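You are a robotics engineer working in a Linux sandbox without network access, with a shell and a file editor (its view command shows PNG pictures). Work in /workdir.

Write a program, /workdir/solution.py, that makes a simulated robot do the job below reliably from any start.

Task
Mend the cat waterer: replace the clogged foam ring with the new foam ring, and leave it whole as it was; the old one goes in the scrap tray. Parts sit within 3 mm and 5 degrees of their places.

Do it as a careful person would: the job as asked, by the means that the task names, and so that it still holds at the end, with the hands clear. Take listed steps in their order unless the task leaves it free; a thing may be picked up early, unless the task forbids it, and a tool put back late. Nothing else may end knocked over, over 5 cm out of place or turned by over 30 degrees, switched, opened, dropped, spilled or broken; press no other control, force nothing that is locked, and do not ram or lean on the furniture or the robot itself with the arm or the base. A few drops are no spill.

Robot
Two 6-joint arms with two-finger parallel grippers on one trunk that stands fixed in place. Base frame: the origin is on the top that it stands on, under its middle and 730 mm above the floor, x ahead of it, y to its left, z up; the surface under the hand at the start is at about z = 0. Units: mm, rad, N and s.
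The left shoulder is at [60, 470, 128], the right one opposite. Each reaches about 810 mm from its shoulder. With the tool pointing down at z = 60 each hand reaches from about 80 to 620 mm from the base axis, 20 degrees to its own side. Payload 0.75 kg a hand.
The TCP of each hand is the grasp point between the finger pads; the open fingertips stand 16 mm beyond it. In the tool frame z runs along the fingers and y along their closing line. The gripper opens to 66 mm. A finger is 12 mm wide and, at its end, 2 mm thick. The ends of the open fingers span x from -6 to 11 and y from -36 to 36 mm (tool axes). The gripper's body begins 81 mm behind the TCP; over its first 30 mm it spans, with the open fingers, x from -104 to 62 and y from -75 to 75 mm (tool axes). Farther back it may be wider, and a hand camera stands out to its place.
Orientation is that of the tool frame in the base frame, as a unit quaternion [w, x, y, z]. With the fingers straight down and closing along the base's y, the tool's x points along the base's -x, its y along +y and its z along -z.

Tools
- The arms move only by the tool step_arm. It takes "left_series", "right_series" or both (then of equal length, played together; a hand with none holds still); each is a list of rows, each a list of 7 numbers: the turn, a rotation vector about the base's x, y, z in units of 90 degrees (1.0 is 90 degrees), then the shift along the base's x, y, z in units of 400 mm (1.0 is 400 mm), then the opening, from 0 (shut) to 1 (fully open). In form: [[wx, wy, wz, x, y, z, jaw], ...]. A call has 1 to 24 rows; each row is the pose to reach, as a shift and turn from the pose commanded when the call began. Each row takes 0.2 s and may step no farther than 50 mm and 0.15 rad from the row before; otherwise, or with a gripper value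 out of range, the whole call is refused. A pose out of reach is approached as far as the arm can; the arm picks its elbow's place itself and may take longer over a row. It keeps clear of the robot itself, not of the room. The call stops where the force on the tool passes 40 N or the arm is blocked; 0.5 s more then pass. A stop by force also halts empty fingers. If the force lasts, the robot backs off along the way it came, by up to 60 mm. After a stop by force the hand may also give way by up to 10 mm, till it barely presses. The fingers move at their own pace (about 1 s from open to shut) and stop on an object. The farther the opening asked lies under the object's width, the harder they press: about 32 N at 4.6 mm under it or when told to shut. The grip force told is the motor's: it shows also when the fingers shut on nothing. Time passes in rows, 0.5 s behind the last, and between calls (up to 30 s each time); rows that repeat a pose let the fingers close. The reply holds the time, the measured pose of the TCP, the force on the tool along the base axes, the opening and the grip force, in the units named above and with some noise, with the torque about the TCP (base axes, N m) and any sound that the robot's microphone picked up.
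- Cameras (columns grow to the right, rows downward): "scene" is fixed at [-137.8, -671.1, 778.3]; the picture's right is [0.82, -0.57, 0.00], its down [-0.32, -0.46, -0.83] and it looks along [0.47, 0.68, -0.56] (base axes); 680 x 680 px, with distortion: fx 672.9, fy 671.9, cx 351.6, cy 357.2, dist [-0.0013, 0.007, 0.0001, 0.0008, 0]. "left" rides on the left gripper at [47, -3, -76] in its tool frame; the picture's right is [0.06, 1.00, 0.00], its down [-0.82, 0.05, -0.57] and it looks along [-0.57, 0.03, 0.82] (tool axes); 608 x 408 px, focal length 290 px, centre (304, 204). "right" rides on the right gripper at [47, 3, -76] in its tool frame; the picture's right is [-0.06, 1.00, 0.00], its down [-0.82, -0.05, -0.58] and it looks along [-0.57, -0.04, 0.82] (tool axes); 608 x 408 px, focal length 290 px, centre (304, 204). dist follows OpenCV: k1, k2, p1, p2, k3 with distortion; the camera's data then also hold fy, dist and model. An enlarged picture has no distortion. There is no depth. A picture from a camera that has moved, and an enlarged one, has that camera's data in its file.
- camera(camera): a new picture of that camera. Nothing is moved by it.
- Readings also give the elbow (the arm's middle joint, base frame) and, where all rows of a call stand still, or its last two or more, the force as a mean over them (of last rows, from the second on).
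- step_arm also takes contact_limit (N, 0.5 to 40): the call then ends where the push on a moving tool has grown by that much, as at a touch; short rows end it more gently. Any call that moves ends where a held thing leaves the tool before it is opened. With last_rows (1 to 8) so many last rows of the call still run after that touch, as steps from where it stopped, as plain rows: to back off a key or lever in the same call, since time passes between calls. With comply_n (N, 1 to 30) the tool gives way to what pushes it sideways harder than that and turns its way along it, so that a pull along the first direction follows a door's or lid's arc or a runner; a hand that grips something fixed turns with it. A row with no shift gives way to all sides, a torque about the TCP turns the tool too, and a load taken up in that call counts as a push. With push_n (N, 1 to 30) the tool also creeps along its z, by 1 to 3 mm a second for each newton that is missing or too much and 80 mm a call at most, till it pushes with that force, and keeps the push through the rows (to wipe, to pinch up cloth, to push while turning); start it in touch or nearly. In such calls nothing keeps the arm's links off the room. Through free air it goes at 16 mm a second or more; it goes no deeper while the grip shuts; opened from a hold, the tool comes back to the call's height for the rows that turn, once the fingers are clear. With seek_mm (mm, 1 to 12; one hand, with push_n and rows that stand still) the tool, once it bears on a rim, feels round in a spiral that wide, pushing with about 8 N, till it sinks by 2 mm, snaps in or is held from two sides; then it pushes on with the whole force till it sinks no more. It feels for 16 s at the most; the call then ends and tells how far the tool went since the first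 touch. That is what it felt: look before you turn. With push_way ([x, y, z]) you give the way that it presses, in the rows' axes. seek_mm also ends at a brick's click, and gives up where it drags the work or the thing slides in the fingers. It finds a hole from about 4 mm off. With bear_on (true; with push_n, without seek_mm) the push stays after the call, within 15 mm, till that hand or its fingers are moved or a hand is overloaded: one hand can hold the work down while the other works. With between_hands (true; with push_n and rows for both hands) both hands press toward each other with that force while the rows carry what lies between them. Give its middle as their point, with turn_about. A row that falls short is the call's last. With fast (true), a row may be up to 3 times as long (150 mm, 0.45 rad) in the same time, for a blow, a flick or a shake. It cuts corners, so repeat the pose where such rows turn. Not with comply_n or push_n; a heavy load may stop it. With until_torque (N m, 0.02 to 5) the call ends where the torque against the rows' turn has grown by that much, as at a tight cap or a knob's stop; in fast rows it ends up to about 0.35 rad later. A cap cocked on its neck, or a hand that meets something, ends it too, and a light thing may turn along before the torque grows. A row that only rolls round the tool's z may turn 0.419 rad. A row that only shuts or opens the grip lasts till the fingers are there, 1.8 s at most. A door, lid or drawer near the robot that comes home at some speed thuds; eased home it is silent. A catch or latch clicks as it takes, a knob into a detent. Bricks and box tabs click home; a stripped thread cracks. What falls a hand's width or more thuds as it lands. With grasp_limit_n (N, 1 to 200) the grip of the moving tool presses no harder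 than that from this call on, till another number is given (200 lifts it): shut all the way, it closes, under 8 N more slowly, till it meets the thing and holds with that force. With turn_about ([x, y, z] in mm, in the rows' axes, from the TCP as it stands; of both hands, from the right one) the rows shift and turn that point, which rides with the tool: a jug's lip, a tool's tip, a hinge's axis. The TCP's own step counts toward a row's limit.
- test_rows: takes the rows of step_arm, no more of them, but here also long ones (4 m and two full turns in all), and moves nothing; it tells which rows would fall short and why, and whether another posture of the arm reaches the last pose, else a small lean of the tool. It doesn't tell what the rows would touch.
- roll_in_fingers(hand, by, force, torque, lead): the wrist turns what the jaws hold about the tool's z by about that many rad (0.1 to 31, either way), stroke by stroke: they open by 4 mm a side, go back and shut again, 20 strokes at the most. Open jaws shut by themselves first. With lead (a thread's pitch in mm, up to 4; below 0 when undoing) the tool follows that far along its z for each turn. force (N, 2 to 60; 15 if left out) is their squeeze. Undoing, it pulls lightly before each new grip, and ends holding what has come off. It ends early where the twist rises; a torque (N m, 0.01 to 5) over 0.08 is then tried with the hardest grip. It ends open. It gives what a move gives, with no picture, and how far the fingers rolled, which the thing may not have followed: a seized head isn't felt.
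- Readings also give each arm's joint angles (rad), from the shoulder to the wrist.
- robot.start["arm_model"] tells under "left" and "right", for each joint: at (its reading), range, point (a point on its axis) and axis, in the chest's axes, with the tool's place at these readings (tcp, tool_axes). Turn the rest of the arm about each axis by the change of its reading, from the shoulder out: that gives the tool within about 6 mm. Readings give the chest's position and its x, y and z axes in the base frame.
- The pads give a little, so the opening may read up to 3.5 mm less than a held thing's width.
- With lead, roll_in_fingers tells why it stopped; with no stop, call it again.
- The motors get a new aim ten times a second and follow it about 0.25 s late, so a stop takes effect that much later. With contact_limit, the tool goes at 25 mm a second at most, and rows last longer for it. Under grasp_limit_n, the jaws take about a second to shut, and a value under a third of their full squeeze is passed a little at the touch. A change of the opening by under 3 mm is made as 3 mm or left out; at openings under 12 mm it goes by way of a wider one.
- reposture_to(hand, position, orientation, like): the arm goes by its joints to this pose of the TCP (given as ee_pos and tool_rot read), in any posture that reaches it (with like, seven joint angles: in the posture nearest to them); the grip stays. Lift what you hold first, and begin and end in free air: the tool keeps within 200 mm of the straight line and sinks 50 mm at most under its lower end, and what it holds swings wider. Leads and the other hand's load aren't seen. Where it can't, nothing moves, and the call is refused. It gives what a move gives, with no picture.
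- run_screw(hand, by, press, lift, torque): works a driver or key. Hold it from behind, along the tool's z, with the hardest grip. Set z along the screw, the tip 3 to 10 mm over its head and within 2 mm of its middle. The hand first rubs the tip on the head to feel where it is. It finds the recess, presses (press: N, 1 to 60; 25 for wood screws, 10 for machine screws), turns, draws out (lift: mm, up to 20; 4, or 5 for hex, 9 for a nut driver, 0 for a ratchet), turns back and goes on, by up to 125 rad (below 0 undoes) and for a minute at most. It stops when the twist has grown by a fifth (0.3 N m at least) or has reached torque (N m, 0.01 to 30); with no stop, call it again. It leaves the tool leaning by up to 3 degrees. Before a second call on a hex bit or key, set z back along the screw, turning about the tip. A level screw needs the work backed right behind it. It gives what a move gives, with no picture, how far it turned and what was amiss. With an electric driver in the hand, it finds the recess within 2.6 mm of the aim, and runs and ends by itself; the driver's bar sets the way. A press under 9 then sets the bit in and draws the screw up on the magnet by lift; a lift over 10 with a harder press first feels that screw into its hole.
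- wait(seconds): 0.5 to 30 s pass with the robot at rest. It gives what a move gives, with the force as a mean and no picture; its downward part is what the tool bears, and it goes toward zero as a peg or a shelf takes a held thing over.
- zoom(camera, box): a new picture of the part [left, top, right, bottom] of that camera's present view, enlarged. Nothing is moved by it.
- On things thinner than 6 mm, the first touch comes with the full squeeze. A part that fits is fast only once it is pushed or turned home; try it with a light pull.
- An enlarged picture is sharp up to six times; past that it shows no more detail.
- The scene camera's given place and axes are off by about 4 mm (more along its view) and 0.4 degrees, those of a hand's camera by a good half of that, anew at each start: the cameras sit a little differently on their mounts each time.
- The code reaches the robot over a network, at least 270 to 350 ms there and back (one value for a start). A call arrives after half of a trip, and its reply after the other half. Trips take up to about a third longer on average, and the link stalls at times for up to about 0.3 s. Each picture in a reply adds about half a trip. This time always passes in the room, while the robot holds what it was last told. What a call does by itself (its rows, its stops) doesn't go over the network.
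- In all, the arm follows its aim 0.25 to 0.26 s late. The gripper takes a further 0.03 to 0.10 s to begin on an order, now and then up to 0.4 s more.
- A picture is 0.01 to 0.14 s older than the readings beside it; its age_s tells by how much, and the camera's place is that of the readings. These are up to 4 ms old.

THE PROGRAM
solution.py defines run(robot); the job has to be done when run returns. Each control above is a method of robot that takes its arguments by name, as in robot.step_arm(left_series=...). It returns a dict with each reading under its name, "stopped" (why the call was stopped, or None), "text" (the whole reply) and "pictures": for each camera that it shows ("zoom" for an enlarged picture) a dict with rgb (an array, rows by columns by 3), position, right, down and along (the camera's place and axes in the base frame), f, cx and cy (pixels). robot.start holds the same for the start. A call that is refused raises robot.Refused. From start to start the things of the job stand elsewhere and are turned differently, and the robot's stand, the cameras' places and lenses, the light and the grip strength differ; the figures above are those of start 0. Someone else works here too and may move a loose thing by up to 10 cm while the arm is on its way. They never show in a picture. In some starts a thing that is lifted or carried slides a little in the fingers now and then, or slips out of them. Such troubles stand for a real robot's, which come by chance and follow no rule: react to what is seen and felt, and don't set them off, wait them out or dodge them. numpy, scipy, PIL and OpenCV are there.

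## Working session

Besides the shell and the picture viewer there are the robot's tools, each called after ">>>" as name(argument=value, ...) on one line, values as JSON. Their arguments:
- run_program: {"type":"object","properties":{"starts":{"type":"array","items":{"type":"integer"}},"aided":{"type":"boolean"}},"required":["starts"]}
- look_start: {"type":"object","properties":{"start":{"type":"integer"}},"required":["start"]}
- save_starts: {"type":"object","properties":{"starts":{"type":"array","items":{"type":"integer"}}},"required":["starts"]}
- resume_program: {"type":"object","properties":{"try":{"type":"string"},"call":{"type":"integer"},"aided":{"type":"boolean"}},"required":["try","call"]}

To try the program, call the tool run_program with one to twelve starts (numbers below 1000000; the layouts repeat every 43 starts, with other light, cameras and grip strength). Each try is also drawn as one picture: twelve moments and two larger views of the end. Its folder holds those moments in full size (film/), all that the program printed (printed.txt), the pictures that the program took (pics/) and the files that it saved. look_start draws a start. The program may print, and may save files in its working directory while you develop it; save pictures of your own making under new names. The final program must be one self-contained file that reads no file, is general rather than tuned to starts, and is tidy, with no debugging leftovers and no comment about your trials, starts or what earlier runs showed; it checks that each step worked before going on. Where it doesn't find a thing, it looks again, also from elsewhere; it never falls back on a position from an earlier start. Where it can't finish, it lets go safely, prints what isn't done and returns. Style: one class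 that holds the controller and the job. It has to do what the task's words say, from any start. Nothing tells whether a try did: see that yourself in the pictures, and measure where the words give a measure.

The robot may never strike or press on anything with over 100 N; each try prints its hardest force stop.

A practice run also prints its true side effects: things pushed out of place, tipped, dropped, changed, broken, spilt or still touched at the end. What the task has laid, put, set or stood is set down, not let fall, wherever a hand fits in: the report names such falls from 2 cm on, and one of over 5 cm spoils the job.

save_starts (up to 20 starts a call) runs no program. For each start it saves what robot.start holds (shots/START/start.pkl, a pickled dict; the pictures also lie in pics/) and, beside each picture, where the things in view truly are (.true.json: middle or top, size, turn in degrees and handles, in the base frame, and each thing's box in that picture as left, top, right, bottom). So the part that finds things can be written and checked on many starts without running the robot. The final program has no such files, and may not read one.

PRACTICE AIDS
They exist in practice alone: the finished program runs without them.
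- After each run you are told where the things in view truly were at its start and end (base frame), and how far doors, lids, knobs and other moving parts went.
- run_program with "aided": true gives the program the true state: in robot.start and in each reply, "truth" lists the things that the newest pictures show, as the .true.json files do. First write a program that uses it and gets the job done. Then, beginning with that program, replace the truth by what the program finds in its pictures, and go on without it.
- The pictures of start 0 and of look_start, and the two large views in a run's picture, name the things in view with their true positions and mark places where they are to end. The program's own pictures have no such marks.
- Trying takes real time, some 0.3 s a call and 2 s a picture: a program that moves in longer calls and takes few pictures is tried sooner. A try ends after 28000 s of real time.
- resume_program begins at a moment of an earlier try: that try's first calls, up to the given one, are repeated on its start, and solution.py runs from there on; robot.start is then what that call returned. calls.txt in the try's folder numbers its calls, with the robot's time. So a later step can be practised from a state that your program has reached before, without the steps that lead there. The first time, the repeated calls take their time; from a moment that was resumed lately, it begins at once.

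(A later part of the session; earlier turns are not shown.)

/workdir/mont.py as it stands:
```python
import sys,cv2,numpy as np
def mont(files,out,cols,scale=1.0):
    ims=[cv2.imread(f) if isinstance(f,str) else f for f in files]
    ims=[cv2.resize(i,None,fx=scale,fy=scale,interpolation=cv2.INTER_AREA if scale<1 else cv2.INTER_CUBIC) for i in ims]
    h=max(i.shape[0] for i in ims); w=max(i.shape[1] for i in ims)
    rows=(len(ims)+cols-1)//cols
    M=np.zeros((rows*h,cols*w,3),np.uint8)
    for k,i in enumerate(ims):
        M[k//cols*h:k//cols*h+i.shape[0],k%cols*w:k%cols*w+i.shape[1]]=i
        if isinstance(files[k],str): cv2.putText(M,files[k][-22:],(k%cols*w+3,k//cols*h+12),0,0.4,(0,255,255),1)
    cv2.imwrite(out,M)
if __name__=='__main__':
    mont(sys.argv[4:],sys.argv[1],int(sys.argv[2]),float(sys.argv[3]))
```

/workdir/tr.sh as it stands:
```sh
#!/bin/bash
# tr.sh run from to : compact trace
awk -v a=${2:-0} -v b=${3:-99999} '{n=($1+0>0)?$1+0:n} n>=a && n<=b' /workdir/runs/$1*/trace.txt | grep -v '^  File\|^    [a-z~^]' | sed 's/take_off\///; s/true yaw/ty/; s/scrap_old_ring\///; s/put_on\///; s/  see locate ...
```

View /workdir/runs/075_start144/film.png

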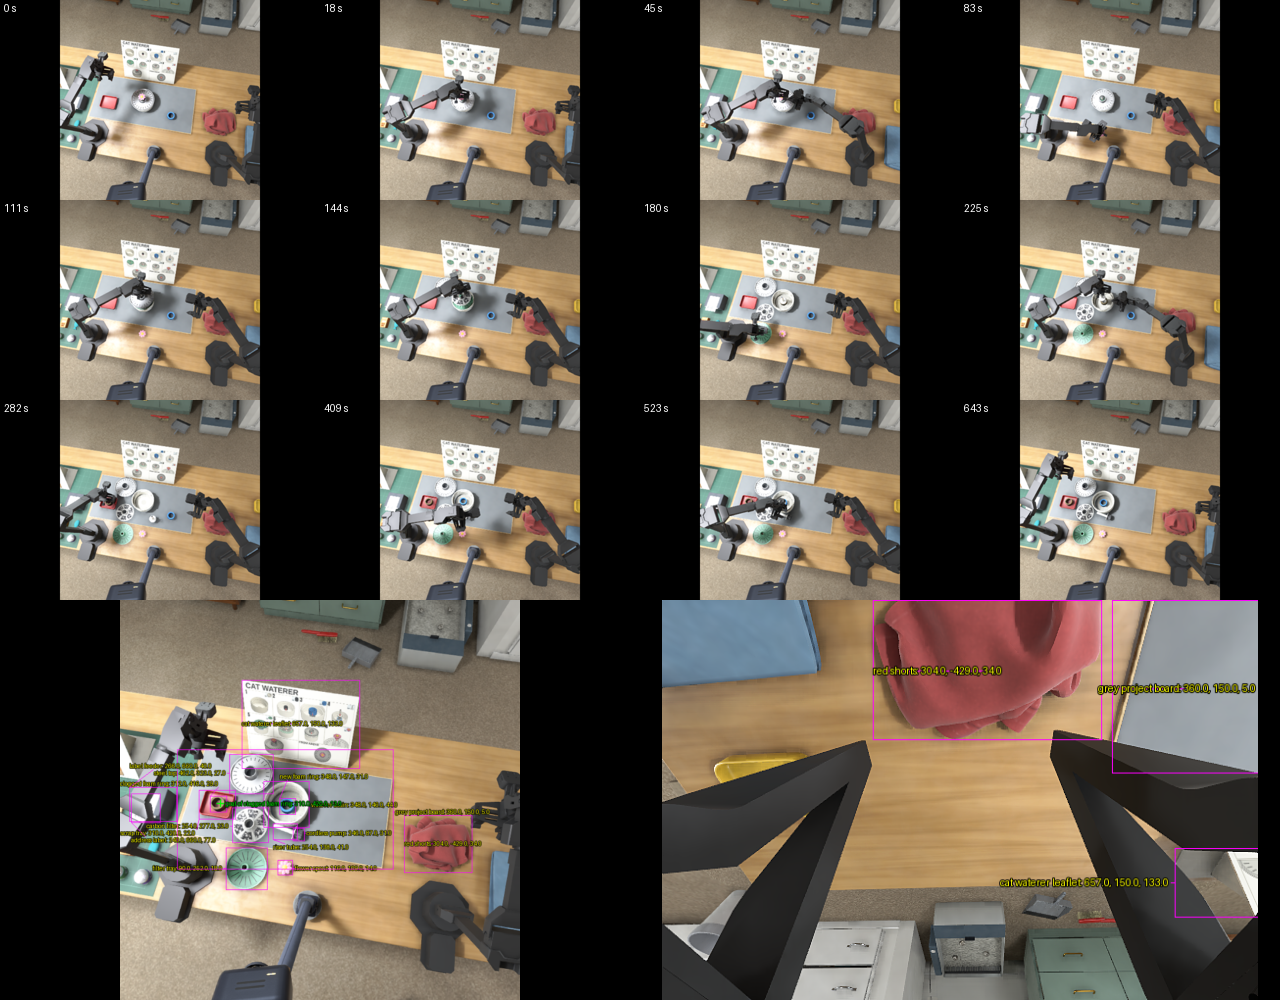

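```bash
cd /workdir && ./tr.sh 075_start144 136 180 | cut -c1-140; cat vw.py
```

```text
136 see clogged foam ring [308.2 413. 5.8] [-0.1 -0. -0.2] q 0.77 
137 L find_scrap_tray/travel [250.9 412.8 282.1] F [0.46, 0.27, -1.57] gap 65.9 0.1 
139 L find/travel [315.7 152.7 98.3] F [0.63, -0.22, 1.07] gap 65.9 0.0 
140 see waterer [356. 151.6 8.5] [0.1 -0.1 0.4] q 0.63 
140 ref waterer [356. 151.6 8.4] [0.1 -0.1 0.5] q 0.63 
141 L take/make_way_for/travel [277.4 297.5 310.4] F [0.21, -0.58, -1.56] gap 65.9 0.0 
142 R take/find/travel [238.1 -70.7 118. ] F [0.15, 0.14, 1.15] gap 65.6 0.1 
143 see new foam ring [282.7 -75.1 1.5] [0.3 0.3 0.1] q 0.79 
144 R take/grasp/close_on/travel [285. -76.4 78.2] F [-0.19, 0.42, 1.0] gap 65.6 0.1 
145 see new foam ring [282.7 -76.6 0.6] [0.6 0. -0.3] q 0.74 
146 R take/grasp/close_on/settle [285.5 -76.9 65.5] F [0.23, 0.49, 1.23] gap 65.6 0.0 
147 R take/grasp/close_on/lower [285.5 -77.1 34.5] F [0.12, 0.31, 1.45] gap 65.6 0.1 
148 R take/grasp/close_on/set_jaw [285. -77.9 33.7] F [-0.1, -0.43, 1.07] gap 50.6 1.1 
149 R take/grasp/rise [287.9 -75.8 137.3] F [0.38, -0.12, -1.81] gap 49.8 1.9 
150 R take/put_aside/stand_at/set_down/travel [133.9 -52.5 67.5] F [0.36, 0.25, 1.24] gap 49.8 1.9 
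151 see new foam ring [131.6 -52.8 33.4] [0.1 -1. -1.6] q 0.73 
152 R take/put_aside/stand_at/set_down [131.6 -50.3 45.4] F [-0.04, 0.5, 1.34] gap 49.8 1.7 
153 R take/put_aside/stand_at/set_down/lower [132.5 -50. 30. ] F [-0.06, 0.39, 1.29] gap 49.8 1.7 
154 R take/put_aside/stand_at/set_down/release/set_jaw [132.8 -50.4 28.8] F [-0.13, -0.42, 0.61] gap 65.8 0.1 
155 R take/put_aside/stand_at/set_down/release/rise [132.8 -49.8 85.3] F [-0.01, 0.22, -1.76] gap 65.8 0.2 
156 see new foam ring [130.6 -49.3 -6.9] [0.6 -0.1 -0.3] q 0.79 
157 R take/make_way_for/travel [307.1 -176.1 238. ] F [-2.18, -1.56, -1.55] gap 65.8 0.1 
158 L take/find/travel [90.2 -45.4 110. ] F [0.29, -0.7, 1.23] gap 65.9 0.0 
159 see new foam ring [130.8 -46.8 -7.1] [0.4 0.1 -0.1] q 0.84 
160 L take/grasp/close_on/travel [132.8 -46. 71.1] F [-0.15, -0.61, 1.04] gap 65.9 0.2 
161 see new foam ring [130.9 -47. -7.1] [0.4 -0.1 -0.5] q 0.82 
162 L take/grasp/close_on/settle [134.9 -46.8 55.5] F [0.31, -0.85, 1.1] gap 65.9 0.0 
163 L take/grasp/close_on/lower [131.6 -47.2 26.7] F [-0.01, -0.71, 1.36] gap 65.9 0.0 
164 L take/grasp/close_on/settle [134.5 -45.8 25.5] F [-0.96, 4.72, 0.0] gap 65.9 0.0 
165 L take/grasp/close_on/settle [133.2 -47.1 25.9] F [-0.53, 1.1, 0.13] gap 65.9 0.1 
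166 L take/grasp/close_on/set_jaw [133.5 -47.7 27.9] F [-0.6, 3.02, -0.09] gap 50.2 0.7 
167 L take/grasp/rise [134.5 -52.4 138.5] F [-0.11, 0.31, -2.12] gap 50.4 1.9 
168 L put_in/insert/travel [359.1 151.7 110.4] F [0.37, -0.59, 1.33] gap 50.4 1.6 
169 see new foam ring [356.6 150.9 74.6] [-1.1 0.3 -0.9] q 0.73 
170 L put_in/insert/settle [355. 150.1 96.6] F [0.27, -0.4, 1.61] gap 50.4 1.9 
171 L put_in/insert/settle [356.4 151.7 94.5] F [-2.94, 3.03, -0.13] gap 50.4 1.8 
172 L put_in/insert/settle [359.5 150.3 95.8] F [0.42, -0.64, -1.22] gap 50.4 1.9 
173 L put_in/insert/settle [358.2 151.9 97.6] F [2.23, -2.89, -0.74] gap 50.4 1.8 
174 L put_in/insert/lower [358.2 152.6 41.2] F [0.25, -0.3, 3.6] gap 50.4 1.3 
175 L put_in/leave_in/release/set_jaw [356.9 153. 37.6] F [0.55, -0.46, 1.7] gap 65.9 0.1 
176 L put_in/leave_in/release/rise [355.6 153. 90.4] F [0.5, -0.2, -2.43] gap 65.9 0.0 
177 L put_in/leave_in/find/travel [317.6 151.6 132. ] F [0.08, -0.23, 1.62] gap 65.9 0.0 
178 see waterer [356. 151.1 8.3] [0.1 -0.1 0.2] q 0.71 
178 ref waterer [356.1 151.2 8.2] [0.1 -0.1 0.3] q 0.71 
178 see new foam ring [355.5 152.5 8.7] [0.1 0.2 -0. ] q 0.83 
179 L take/find/travel [192. 54.5 198.6] F [-1.3, 4.28, -1.48] gap 65.9 0.0 
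180 see riser tube [236.3 71.6 -0. ] [0.8 -0.8 -2.6] q 0.15 
180 see riser tube [238. 76.6 -2.2] [5.7 -1.1 -2.4] q 0.22 
180 see riser tube [353. 159.8 2.6] [0.3 -0.1 -2.2] q 0.23 
180 see riser tube [345.2 146.4 17.6] [0.2 -0.7 -2.3] q 0.32 
import sys,pickle,cv2
from mont import mont
ims=[]
for a in sys.argv[1:]:
    run,ns=a.split(':'); log=pickle.load(open(f'runs/{run}/log.pkl','rb'))
    for n in ns.split(','):
        n=int(n)
        while not log[n][2].get('pictures'): n+=1
        for k,p in log[n][2]['pictures'].items():
            im=cv2.imdecode(p['png'],1)[...,::-1].copy()
            if k=='scene': im=cv2.resize(im,(408,408))
            cv2.putText(im,f'{run} {n} {k}',(3,14),0,.5,(0,255,255),1); ims.append(im); break
mont(ims,'o.png',2)
```

```bash
cd /workdir && python vw.py 075_start144:143,151,156,159,180,191
```

```text
(no output)
```

View /workdir/o.png

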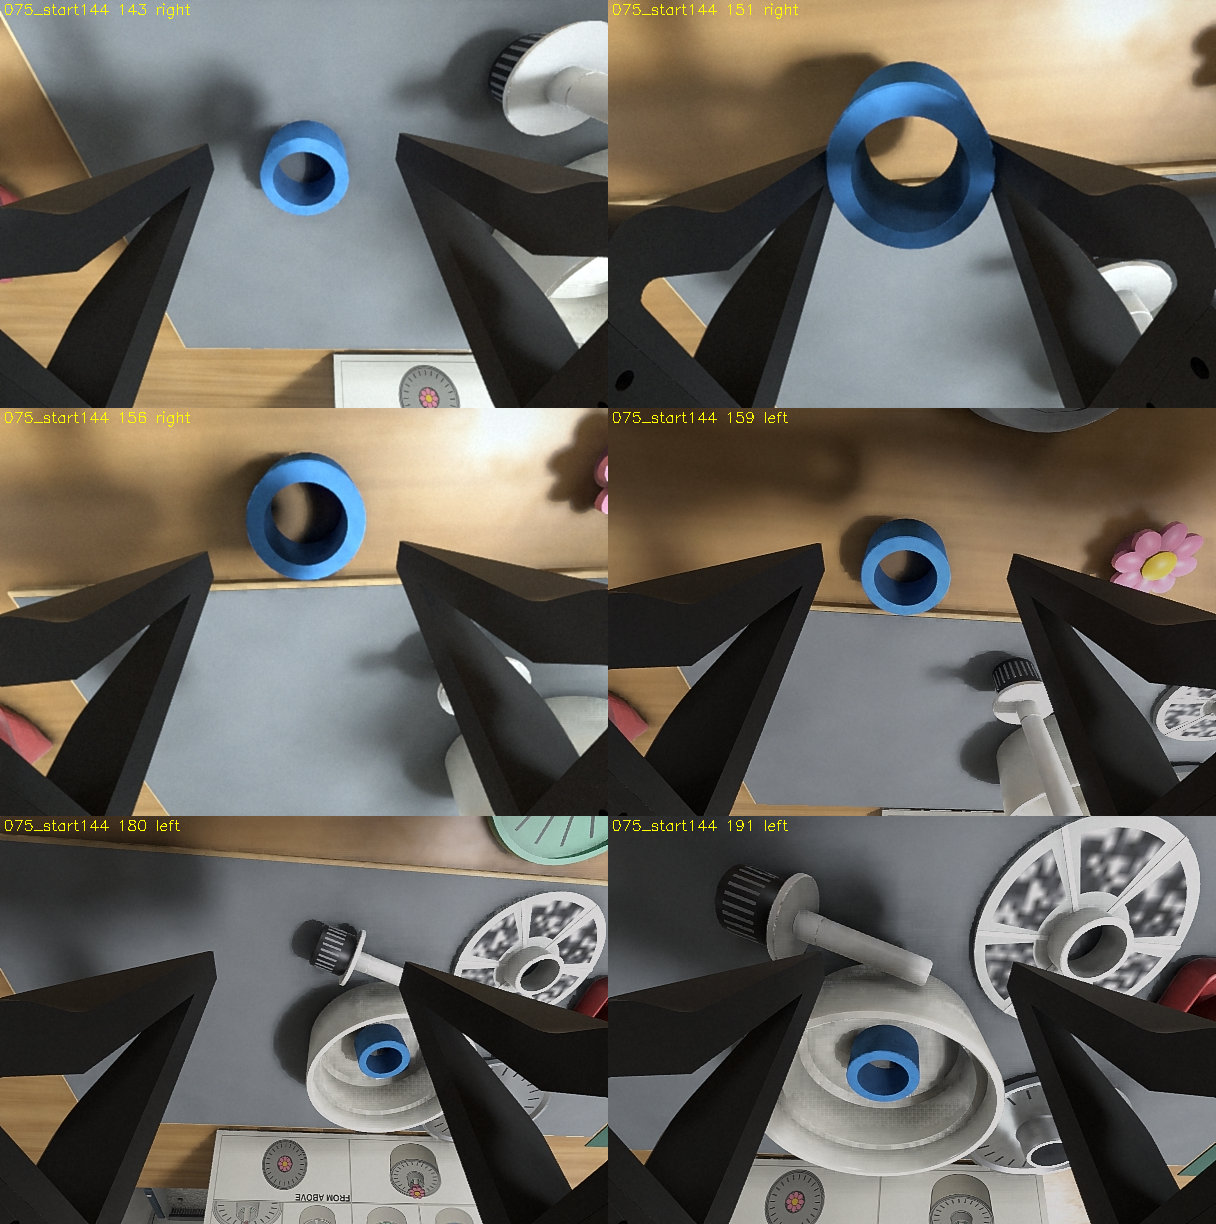

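```bash
cd /workdir && ./tr.sh 075_start143 0 999 | grep -n -E "heard|!!" | cut -c1-120; ./tr.sh 075_start143 178 232 | grep -v "see waterer" | cut -c1-130
```

```text
38:35 L take/grasp/pull_loose/load [359.1 156.2 159.2] F [-0.1, -0.22, -1.9] gap 51.3 33.4 heard: pop
131:112 L take/grasp/pull_loose/load [366.7 151.2 154.9] F [0.34, -0.13, -2.98] gap 14.5 32.8 heard: pop
238:!! The riser tube is not in its place.
322:!! The riser tube is not in its place.
379:328 L put_in/push_home/load [364.2 157.5 115.7] F [-1.98, 2.3, 17.67] gap 14.5 33.0 heard: snap
477:!! The waterer is mended.
480:!! calls 415 time 864.8
178 L put_in/insert/travel [360.8 157.2 174.8] F [0.45, -0.23, -2.77] gap 14.5 32.4 
179 see riser tube [355.7 159.3 66.3] [1.1 1.1 -0.3] q 0.69 
180 L put_in/insert/settle [361.6 159.2 168.7] F [3.09, -3.42, 0.01] gap 14.5 33.1 
181 L put_in/insert/settle [361. 159.3 165.7] F [-2.21, 2.56, -1.82] gap 14.5 32.8 
182 L put_in/insert/settle [360.8 159.2 169.9] F [0.09, 0.24, -2.78] gap 14.5 33.0 
183 L put_in/insert/lower [359. 160.7 116.7] F [-2.9, 1.8, -1.0] gap 14.5 33.5 row 18: touch
184 L put_in/push_home/load [358.9 160.7 116.4] F [-2.16, 1.99, 12.99] gap 14.5 33.6 
185 L put_in/push_home/load [358.8 160.9 116.3] F [-1.22, 0.9, 17.62] gap 14.5 33.1 
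186 L put_in/push_home/load [358.6 160.8 116.2] F [-0.31, 0.31, 21.19] gap 14.5 33.0 
187 L put_in/push_home/load [358.4 161. 115.7] F [0.58, -1.21, 25.85] gap 14.5 32.9 
188 L put_in/push_home/bear [358.4 160.9 115.8] F [-0.33, 1.29, 16.31] gap 14.5 33.2 
189 L put_in/push_home/bear [358.4 160.9 116. ] F [-0.64, 1.31, 3.25] gap 14.5 33.4 
190 L put_in/leave_in/release/set_jaw [358. 161.7 115.9] F [-1.66, 2.16, -0.21] gap 36.5 0.0 
191 L put_in/leave_in/release/rise [359. 160.2 168. ] F [-0.08, -0.33, -1.96] gap 36.5 0.0 
192 L put_in/leave_in/find/travel [317.1 159.4 208.2] F [2.6, -2.71, 0.74] gap 66.1 0.2 
193 ref waterer [360.6 157.3 8.7] [-0.1 0.1 -0. ] q 0.55 
193 see riser tube [355.9 160.5 7.8] [-0.2 0.1 0. ] q 0.65 
194 L put_in/press/travel [357.5 162.9 179.8] F [0.06, -0.23, 1.21] gap 0.0 25.6 
195 L put_in/press/settle [359.3 161. 171. ] F [0.48, -0.67, 1.19] gap 0.0 24.8 
196 L put_in/press/lower [358.9 160.8 145. ] F [-0.13, -0.1, 10.3] gap 0.0 25.7 row 11: touch
197 L put_in/press/push_home/load [359.1 160.6 144.8] F [-0.1, -0.02, 12.22] gap 0.0 25.5 
198 L put_in/press/push_home/load [359.1 160.8 144.7] F [0.32, -0.41, 17.98] gap 0.0 25.4 
199 L put_in/press/push_home/load [359. 160.9 144.6] F [1.25, -1.08, 22.16] gap 0.0 25.4 
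200 L put_in/press/push_home/load [359. 160.9 144.5] F [1.6, -1.49, 27.99] gap 0.0 25.3 
201 L put_in/press/push_home/load [359. 160.9 144.3] F [1.37, -1.71, 33.93] gap 0.0 25.0 
202 L put_in/press/push_home/bear [359. 160.9 144.6] F [0.5, -0.46, 18.69] gap 0.0 25.9 
203 L put_in/press/push_home/bear [359.1 160.9 144.8] F [-1.04, 1.07, 3.97] gap 0.0 25.8 
204 L put_in/press [359.4 160.3 185.7] F [-0.09, -0.09, -2.05] gap 0.0 25.3 
205 L put_in/press/find/travel [318.1 160.1 206.8] F [2.58, -3.02, 0.88] gap 66.1 0.0 
206 ref waterer [360.4 157.4 8.6] [-0.1 0.2 0. ] q 0.55 
206 see riser tube [355.4 160.8 8.1] [-0.2 0.1 0. ] q 0.64 
!! The riser tube is not in its place.
207 L withdraw/set_jaw [318.1 160.1 206.8] F [2.5, -2.88, 0.7] gap 66.1 0.1 
208 L withdraw/rise [317.2 160.2 206. ] F [2.58, -2.47, 1.02] gap 66.1 0.0 
209 R withdraw/set_jaw [306.5 -170. 251.6] F [0.2, 0.28, -0.15] gap 66.1 0.0 
210 R withdraw/rise [307.2 -170. 251.3] F [-0.79, -1.37, -0.95] gap 66.1 0.0 
211 L take/find/travel [316.8 160.2 206.3] F [2.46, -2.69, 0.78] gap 66.1 0.1 
212 ref waterer [360.5 157.3 8.7] [-0. 0.2 0. ] q 0.54 
212 see riser tube [355.7 160.7 7.8] [-0.1 0.1 0.1] q 0.63 
213 R take/grasp/hold_down/set_jaw [306.9 -169.4 251.5] F [-1.12, -0.9, -0.38] gap 0.0 24.9 
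214 R take/grasp/hold_down [360.3 80.3 98.4] F [-1.8, -2.27, 0.84] gap 0.0 24.7 
215 R take/grasp/hold_down/lower [359.3 80.2 84.6] F [-0.05, -1.2, 3.46] gap 0.0 24.9 
216 R take/grasp/hold_down/bear_down/load [359.4 80.2 84.3] F [-1.42, -3.42, 25.53] gap 0.0 24.7 
217 R take/grasp/hold_down/bear_down/bear [359.5 80.1 84.3] F [2.52, 4.58, 23.38] gap 0.0 24.9 
218 R take/grasp/hold_down/bear_down/bear [359.4 80.1 84.3] F [2.18, 3.58, 24.23] gap 0.0 25.1 
219 R take/grasp/hold_down/bear_down/bear [359.4 80.1 84.4] F [0.74, -0.92, 21.52] gap 0.0 24.9 
220 L take/grasp/close_on/travel [356.4 163.1 159.1] F [0.24, -0.23, 0.97] gap 66.1 0.0 
221 ref waterer [355.6 160.9 7.4] [-0.1 0.2 -0. ] q 0.32 
221 see riser tube [355.6 161. 7.2] [-0.1 0.3 -0.1] q 0.74 
222 L take/grasp/close_on/settle [359.5 161.6 144.6] F [0.46, -0.32, 1.35] gap 36.0 0.0 
223 L take/grasp/close_on/lower [359. 161.2 114.5] F [0.43, -0.25, 1.51] gap 36.0 0.0 
224 L take/grasp/close_on/set_jaw [359.1 161.1 114.4] F [0.6, -0.22, 1.91] gap 14.5 32.6 
225 L take/grasp/pull_loose/load [360. 160.1 121.1] F [0.21, -0.13, -2.59] gap 14.5 32.8 
226 L take/grasp/pull_loose/load [361.2 159. 129.2] F [0.71, -0.75, -2.02] gap 14.5 33.2 
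227 see riser tube [359.7 156. 22.7] [-1.6 -1. 0.2] q 0.73 
228 L take/grasp/rise [358.8 160.5 209.2] F [-2.61, 2.7, -2.28] gap 14.5 32.6 
229 R take/grasp/let_up/load [359.1 80.3 84.7] F [0.47, 0.04, 0.95] gap 0.0 24.8 
230 R take/grasp/let_up [359. 81.2 101.2] F [0.03, 0.04, -2.25] gap 0.0 24.7 
231 R take/grasp/let_up/make_way_for/travel [312.6 -171.2 250.2] F [2.16, 2.22, 0.88] gap 65.5 0.0 
232 L put_aside/stand_at/set_down/travel [302.5 4.4 135.6] F [3.54, -6.0, 0.23] gap 14.5 32.8 
```

```bash
cd /workdir && for r in 143 137; do echo == $r; ./tr.sh 075_start$r 0 999 | grep -E "see (carbon|steel|flower)|!!|centre" | cut -c1-100; done
```

```text
== 143
22 see flower spout [356.5 157.1 9.6] [0. -0.1 0.5] q 0.64 
29 see flower spout [357.2 156.6 8.6] [-0. -0. 0.8] q 0.61 
36 see flower spout [363.2 150.9 26.2] [-1.8 -2.1 0.6] q 0.59 
36 see flower spout [363.1 151. 26.2] [-1.7 -2.1 0.6] q 0.59 
43 see flower spout [385. 622.8 -64.6] [-2.7 0.4 0.2] q 0.66 
48 see flower spout [389.9 628.5 -105.9] [-0.1 0.3 0.4] q 0.67 
50 see steel top [356.2 157.5 9. ] [0.1 0. 0.7] q 0.83 
52 see steel top [356.5 157.5 8.9] [0.1 0.1 0.7] q 0.82 
58 see steel top [446. 320.4 -24.7] [-0.9 0.1 0.2] q 0.82 
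63 see steel top [449.9 319.5 -54.6] [-0. 0.1 0.6] q 0.80 
65 see carbon filter [356.3 158. 8.5] [-0. -0. -29.5] q 0.70 
67 see carbon filter [356.2 158.1 8.4] [-0. 0. -29.3] q 0.70 
73 see carbon filter [101. 166.3 -10.6] [-0.1 -1.1 -29.6] q 0.63 
78 see carbon filter [99.8 164.2 -55.2] [0. -0.1 -29.1] q 0.67 
!! The riser tube is not in its place.
!! The riser tube is not in its place.
357 see carbon filter [100.3 163.9 -55.6] [0.1 -0.3 -29.2] q 0.66 
359 see carbon filter [99.8 164.6 -55.1] [0.1 -0.1 -29. ] q 0.66 
365 see carbon filter [359.2 158.9 84.9] [0.5 1.1 -29.7] q 0.64 
375 see carbon filter [360.7 157.7 8.6] [0.1 -0. -29.2] q 0.71 
377 see steel top [449.4 319.9 -54.7] [-0. 0.1 0.6] q 0.81 
379 see steel top [449.9 319.8 -54.6] [-0. 0.1 0.6] q 0.80 
385 see steel top [360.8 163. 79.7] [0.8 -0.5 1.1] q 0.79 
395 see steel top [358.2 157.2 9.1] [0.1 0. -1.2] q 0.82 
397 see flower spout [388.9 628.8 -105.5] [-0.2 0.2 0.4] q 0.68 
399 see flower spout [390.2 628.2 -106.2] [-0.1 0.1 0.5] q 0.64 
405 see flower spout [363.5 162.4 35. ] [2.2 -0.2 0.7] q 0.63 
413 see flower spout [359.9 156.8 9.5] [0. -0.1 0.2] q 0.67 
!! The waterer is mended.
!! calls 415 time 864.8
== 137
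20 see flower spout [353. 148.2 9.3] [0. -0.1 -1.4] q 0.68 
27 see flower spout [353.1 147.9 8.1] [-0.1 -0. -1.6] q 0.57 
27 see flower spout [353.9 146.9 8. ] [-0.5 -0.4 -1.7] q 0.58 
38 see flower spout [360.5 140.3 39.4] [-2.2 -2.6 -1.8] q 0.56 
38 see flower spout [360.4 141.7 39.1] [-1.7 -2.6 -1.7] q 0.57 
44 see flower spout [111. 86. -64.6] [-0.3 -0.5 -1.4] q 0.66 
49 see flower spout [110.3 82.8 -106. ] [-0.4 0.1 -1.7] q 0.64 
51 see steel top [352.2 148.2 9.2] [0.1 0. -1.6] q 0.81 
53 see steel top [351.9 148.4 8.8] [0.2 0.1 -1.6] q 0.77 
59 see steel top [448.6 315.8 -23.6] [-0.5 0. -1.2] q 0.78 
64 see steel top [448.5 315.9 -55.8] [0.2 0.2 -0.6] q 0.77 
66 see carbon filter [352.6 149.6 8.6] [-0.1 -0.1 22.1] q 0.71 
68 see carbon filter [352.3 149.7 8.3] [0.1 -0.1 22.1] q 0.62 
74 see carbon filter [244.5 279.8 -9.4] [-0.7 -0.2 18.8] q 0.59 
74 see carbon filter [244.5 279.8 -9.4] [-0.7 -0.2 18.8] q 0.59 
79 see carbon filter [245.5 280.2 -46.9] [0.1 0.1 22.1] q 0.63 
221 see carbon filter [246.7 280.2 -47.2] [0.1 0. 22.4] q 0.68 
223 see carbon filter [245.7 280.2 -46.7] [-0. 0.1 22.6] q 0.65 
229 see carbon filter [352.6 150.3 84.5] [0.7 0.5 21.7] q 0.59 
229 see carbon filter [352.6 150.3 84.5] [0.7 0.5 21.7] q 0.58 
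238 see carbon filter [353.2 149.4 8.6] [0. 0. 22.4] q 0.66 
240 see steel top [448. 316. -56.1] [0.2 0.2 -0.5] q 0.81 
242 see steel top [448.3 315.8 -55.9] [0.2 0.2 -0.5] q 0.79 
248 see steel top [353.5 150.3 79.8] [0.5 -0.6 -1.6] q 0.78 
256 see steel top [353.7 148.8 9.1] [0. 0. -1.5] q 0.80 
258 see flower spout [110.3 84.7 -106.5] [-0.4 0. -1.5] q 0.69 
261 see flower spout [109.9 82.6 -106.3] [-0.4 0.1 -1.7] q 0.62 
269 see flower spout [351.3 151.2 32.9] [0.8 0.3 -2.2] q 0.60 
284 see flower spout [352.6 149. 9.3] [0. -0.1 3.3] q 0.64 
!! The flower spout has turned on its seat.
290 see flower spout [352.5 148.9 9.5] [-0. -0.1 3.4] q 0.63 
296 see flower spout [352.9 148.5 8.4] [-0. -0. 3.6] q 0.58 
296 see flower spout [353.2 148.5 8.3] [-0.1 -0.1 3.5] q 0.58 
303 see flower spout [359.6 142.8 32.2] [-1.9 -2.4 3.2] q 0.57 
303 see flower spout [359.5 143.3 32.1] [-1.7 -2.3 3.2] q 0.57 
309 see flower spout [273.2 281.1 -61.1] [0.5 -1.3 33. ] q 0.58 
309 see flower spout [273.3 281.2 -61.1] [0.5 -1.4 33. ] q 0.58 
314 see flower spout [270.9 279. -100.1] [-0.2 -0.1 33.4] q 0.66 
317 see steel top [353.5 148.9 9. ] [0.1 0.1 -1.5] q 0.80 
319 see flower spout [270.4 279.5 -99.9] [-0.2 -0.1 33.3] q 0.65 
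322 see flower spout [271.1 279.1 -100.1] [-0.2 -0.2 33.1] q 0.66 
332 see flower spout [354.2 152.2 29.4] [0.9 0.7 -1.7] q 0.61 
344 see flower spout [352.8 149. 9.2] [0. -0.1 -1.3] q 0.66 
!! The waterer is mended.
!! calls 346 time 772.1
```

```bash
cd /workdir && grep -o -E "^[0-9]+ |heard.*" runs/075_start143/trace.txt | grep -B1 heard | tr '\n' ' '; echo; ./tr.sh 075_start143 104 178 | grep -E "pull_loose|see |ref |insert" | cut -c1-110; echo; ./tr.sh 075_start143 233 336 | grep -E "pull_loose|see |ref |lower|snap" | cut -c1-110; python vw.py 075_start143:129,147,170,193
```

```text
35  heard: pop -- 112  heard: pop -- 328  heard: snap -- 409  heard: snap 
108 L take/grasp/pull_loose/load [360.5 157.4 115.8] F [0.28, 0.5, -6.33] gap 14.5 32.7 
109 L take/grasp/pull_loose/load [360.7 157.4 115.8] F [0.26, 0.83, -12.45] gap 14.5 33.3 
110 L take/grasp/pull_loose/load [361.4 157. 116.3] F [-0.56, 0.72, -19.26] gap 14.5 32.4 
111 L take/grasp/pull_loose/load [363.3 156. 118.6] F [1.41, 0.3, -19.83] gap 14.8 32.9 
112 L take/grasp/pull_loose/load [366.7 151.2 154.9] F [0.34, -0.13, -2.98] gap 14.5 32.8 heard: pop
113 see riser tube [367.1 145.7 46.9] [-2.9 -1.9 3.6] q 0.71 
119 see riser tube [438.5 471.6 36.7] [-2. 0.5 3.9] q 0.70 
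125 see riser tube [438.8 475.5 2.7] [-0.2 0.1 3.4] q 0.57 
125 see riser tube [438.8 475.4 2.9] [-0.2 0. 3.8] q 0.57 
129 see waterer [360.3 158.4 8.2] [0. 0.1 0.1] q 0.64 
129 ref waterer [360.3 158.4 8.2] [0. 0.1 0.1] q 0.64 
129 see clogged foam ring [364.9 150.6 8.1] [0.2 -0.2 -0. ] q 0.80 
131 see waterer [360.2 158. 8.6] [0.1 0. 0.4] q 0.61 
131 ref waterer [360.2 158. 8.6] [0.1 0.1 0.5] q 0.61 
131 see clogged foam ring [364.9 150.4 8.3] [0.1 0.1 0. ] q 0.69 
137 see clogged foam ring [300.8 424.3 43.9] [-1.1 -0.3 0. ] q 0.75 
142 see clogged foam ring [304.3 423.8 5.3] [0.2 -0.2 -0.3] q 0.73 
146 see waterer [360.1 158.4 8.4] [0.1 -0.1 0.1] q 0.62 
146 ref waterer [360.1 158.4 8.3] [0.1 -0.1 0.2] q 0.62 
148 see new foam ring [229.4 -10.6 3. ] [-0. 0.2 0.1] q 0.76 
150 see new foam ring [229.8 -10.5 3.1] [-0.1 0.1 0.1] q 0.76 
155 L put_in/insert/travel [362.2 159. 104.1] F [0.21, -0.45, 1.21] gap 44.1 3.0 
156 see new foam ring [359.5 158.9 70.6] [-0.2 -0.3 -4.3] q 0.73 
157 L put_in/insert/settle [362. 159. 95.] F [0.43, -0.33, 1.43] gap 44.1 3.3 
158 L put_in/insert/settle [362.7 158.3 93. ] F [-2.15, 2.48, -0.6] gap 44.1 4.0 
159 L put_in/insert/lower [360.9 159.5 40.9] F [-0.11, 0.36, 5.68] gap 44.4 2.4 row 19: touch
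163 see waterer [360. 158.2 8. ] [-0. 0.1 0. ] q 0.64 
163 ref waterer [360. 158.2 8. ] [0. 0.1 0.1] q 0.64 
163 see new foam ring [357.9 159.2 7.9] [0.1 0. -0. ] q 0.79 
165 see riser tube [438.6 475.5 3.2] [-0.1 -0. 3.5] q 0.59 
165 see riser tube [438.6 475.6 3.7] [-0.1 -0.2 3.4] q 0.59 
167 see riser tube [438.8 475.3 3. ] [-0.2 -0. 3.4] q 0.57 
167 see riser tube [438.8 475.3 2.9] [-0.2 -0. 3.5] q 0.57 
172 L put_in/insert/travel [359.7 158.8 172.9] F [0.28, -0.15, 0.81] gap 14.5 32.9 
173 see riser tube [357. 160.8 64.4] [1.1 -0.1 -0.2] q 0.67 
174 L put_in/insert/settle [362.6 160.1 170.1] F [3.04, -3.17, 0.09] gap 14.5 32.6 
175 L put_in/insert/settle [361.9 159.1 169.1] F [1.93, -2.27, 0.02] gap 14.5 33.1 
176 L put_in/insert/settle [361. 159.9 168.3] F [2.65, -2.25, -0.09] gap 14.5 32.7 
177 L put_in/insert/lower [359.3 161.5 116.7] F [-1.4, 1.7, 0.7] gap 14.5 32.8 row 17: touch
178 L put_in/insert/travel [360.8 157.2 174.8] F [0.45, -0.23, -2.77] gap 14.5 32.4 

233 see riser tube [299.3 5.9 29.2] [0.7 -0.2 -0.4] q 0.66 
235 L put_aside/stand_at/set_down/lower [302. 7.7 109.4] F [-1.8, 4.4, -2.1] gap 14.5 32.9 row 5: touch
238 see riser tube [297.7 7.8 3.8] [-0. 0. -1.1] q 0.60 
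238 see riser tube [297.7 7.9 4.2] [0. -0.1 -0.9] q 0.60 
240 see waterer [360.3 158.2 8.2] [-0. 0.1 0.1] q 0.66 
240 ref waterer [360.3 158.2 8.3] [-0.1 0.1 0.2] q 0.66 
240 see new foam ring [357.4 157.8 8.1] [0.1 0.1 -0. ] q 0.82 
242 see riser tube [297.3 8. 5. ] [0. -0.1 -1.1] q 0.62 
244 see riser tube [297.9 8.1 3.9] [0. 0. -1.2] q 0.68 
246 L take/grasp/close_on/lower [300.6 9.3 112.4] F [0.49, -0.89, 1.6] gap 36.0 0.0 
251 see riser tube [355.3 158.7 71.4] [0.3 0.9 -0.3] q 0.68 
254 L put_in/insert/lower [358.7 159.4 117.4] F [-1.5, 2.8, -0.7] gap 14.5 32.8 row 18: touch
264 see waterer [360.7 157.5 8.7] [-0.1 0.1 -0. ] q 0.51 
264 ref waterer [360.7 157.5 8.8] [-0.1 0.2 -0.1] q 0.55 
264 see riser tube [356.1 158.7 7.8] [-0.2 0.1 0.1] q 0.65 
267 L put_in/press/lower [357.8 158.8 144.9] F [0.12, 0.03, 5.62] gap 0.0 23.4 
278 see waterer [360.6 157.5 8.6] [-0.1 0.2 -0. ] q 0.51 
278 ref waterer [360.6 157.5 8.7] [-0.1 0.2 -0. ] q 0.55 
278 see riser tube [356. 158.6 7.6] [-0.2 0.1 0. ] q 0.62 
284 see waterer [360.7 157.7 8.5] [-0.1 0.1 -0. ] q 0.50 
284 ref waterer [360.6 157.7 8.6] [-0.1 0.2 -0. ] q 0.54 
284 see riser tube [355.6 158.8 8. ] [-0.2 0.3 0.1] q 0.65 
287 R take/grasp/hold_down/lower [361.5 80.5 84.4] F [-0.65, -1.7, 4.83] gap 0.0 25.7 
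291 see waterer [356.3 158.7 7.4] [-0.2 0.1 0. ] q 0.36 
291 ref waterer [356. 158.7 7.5] [-0.2 0.2 -0. ] q 0.35 
291 see riser tube [355.9 158.9 7.4] [-0.1 0.3 0. ] q 0.75 
293 L take/grasp/close_on/lower [358.5 160.3 114.6] F [0.42, -0.42, 1.52] gap 36.0 0.0 
296 L take/grasp/pull_loose/load [360.7 157.9 122.9] F [-0.15, -0.03, -2.63] gap 14.5 32.8 
297 L take/grasp/pull_loose/load [362.2 155.5 131.8] F [0.09, 0.1, -2.84] gap 14.5 33.2 
298 see riser tube [361.4 152.1 24. ] [-1.9 -1.2 0. ] q 0.68 
304 see riser tube [299.8 7.9 29.2] [0.8 -0.5 0.4] q 0.64 
306 L put_aside/stand_at/set_down/lower [301.9 6.9 110.7] F [-2.5, 4.3, -2.3] gap 14.5 33.5 row 4: touch
309 see riser tube [298.4 7.9 4.5] [-0. -0.1 -0.4] q 0.55 
309 see riser tube [298.5 7.9 4.8] [-0. -0.2 -0.2] q 0.54 
311 see waterer [360.4 158.5 8.1] [-0. 0. 0.1] q 0.65 
311 ref waterer [360.4 158.5 8.1] [-0. 0. 0.1] q 0.65 
311 see new foam ring [360.8 153.6 7.9] [0. -0.1 -0. ] q 0.79 
313 see riser tube [297.8 7.9 5.4] [-0. -0.2 -0.5] q 0.63 
315 see riser tube [298.3 8.3 4.3] [0.1 -0. -0.4] q 0.63 
317 L take/grasp/close_on/lower [301.4 9.3 111.7] F [-0.16, -1.08, 1.17] gap 36.0 0.0 
321 see riser tube [358.3 152.9 72. ] [-1.3 0.6 -0.2] q 0.66 
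326 L put_in/insert/lower [364. 154.2 116.1] F [-0.6, 0.3, -0.1] gap 14.5 32.7 row 17: touch
328 L put_in/push_home/load [364.2 157.5 115.7] F [-1.98, 2.3, 17.67] gap 14.5 33.0 heard: snap
334 see waterer [360.8 157.5 8.8] [-0.1 0.2 -0. ] q 0.65 
334 ref waterer [360.8 157.5 8.8] [-0. 0.2 -0. ] q 0.68 
334 see riser tube [361.1 157.4 8.7] [-0.1 0.1 -0. ] q 0.66 
336 see filter tray [221.1 279.1 -42.8] [0. -0.1 -9.2] q 0.82 
```

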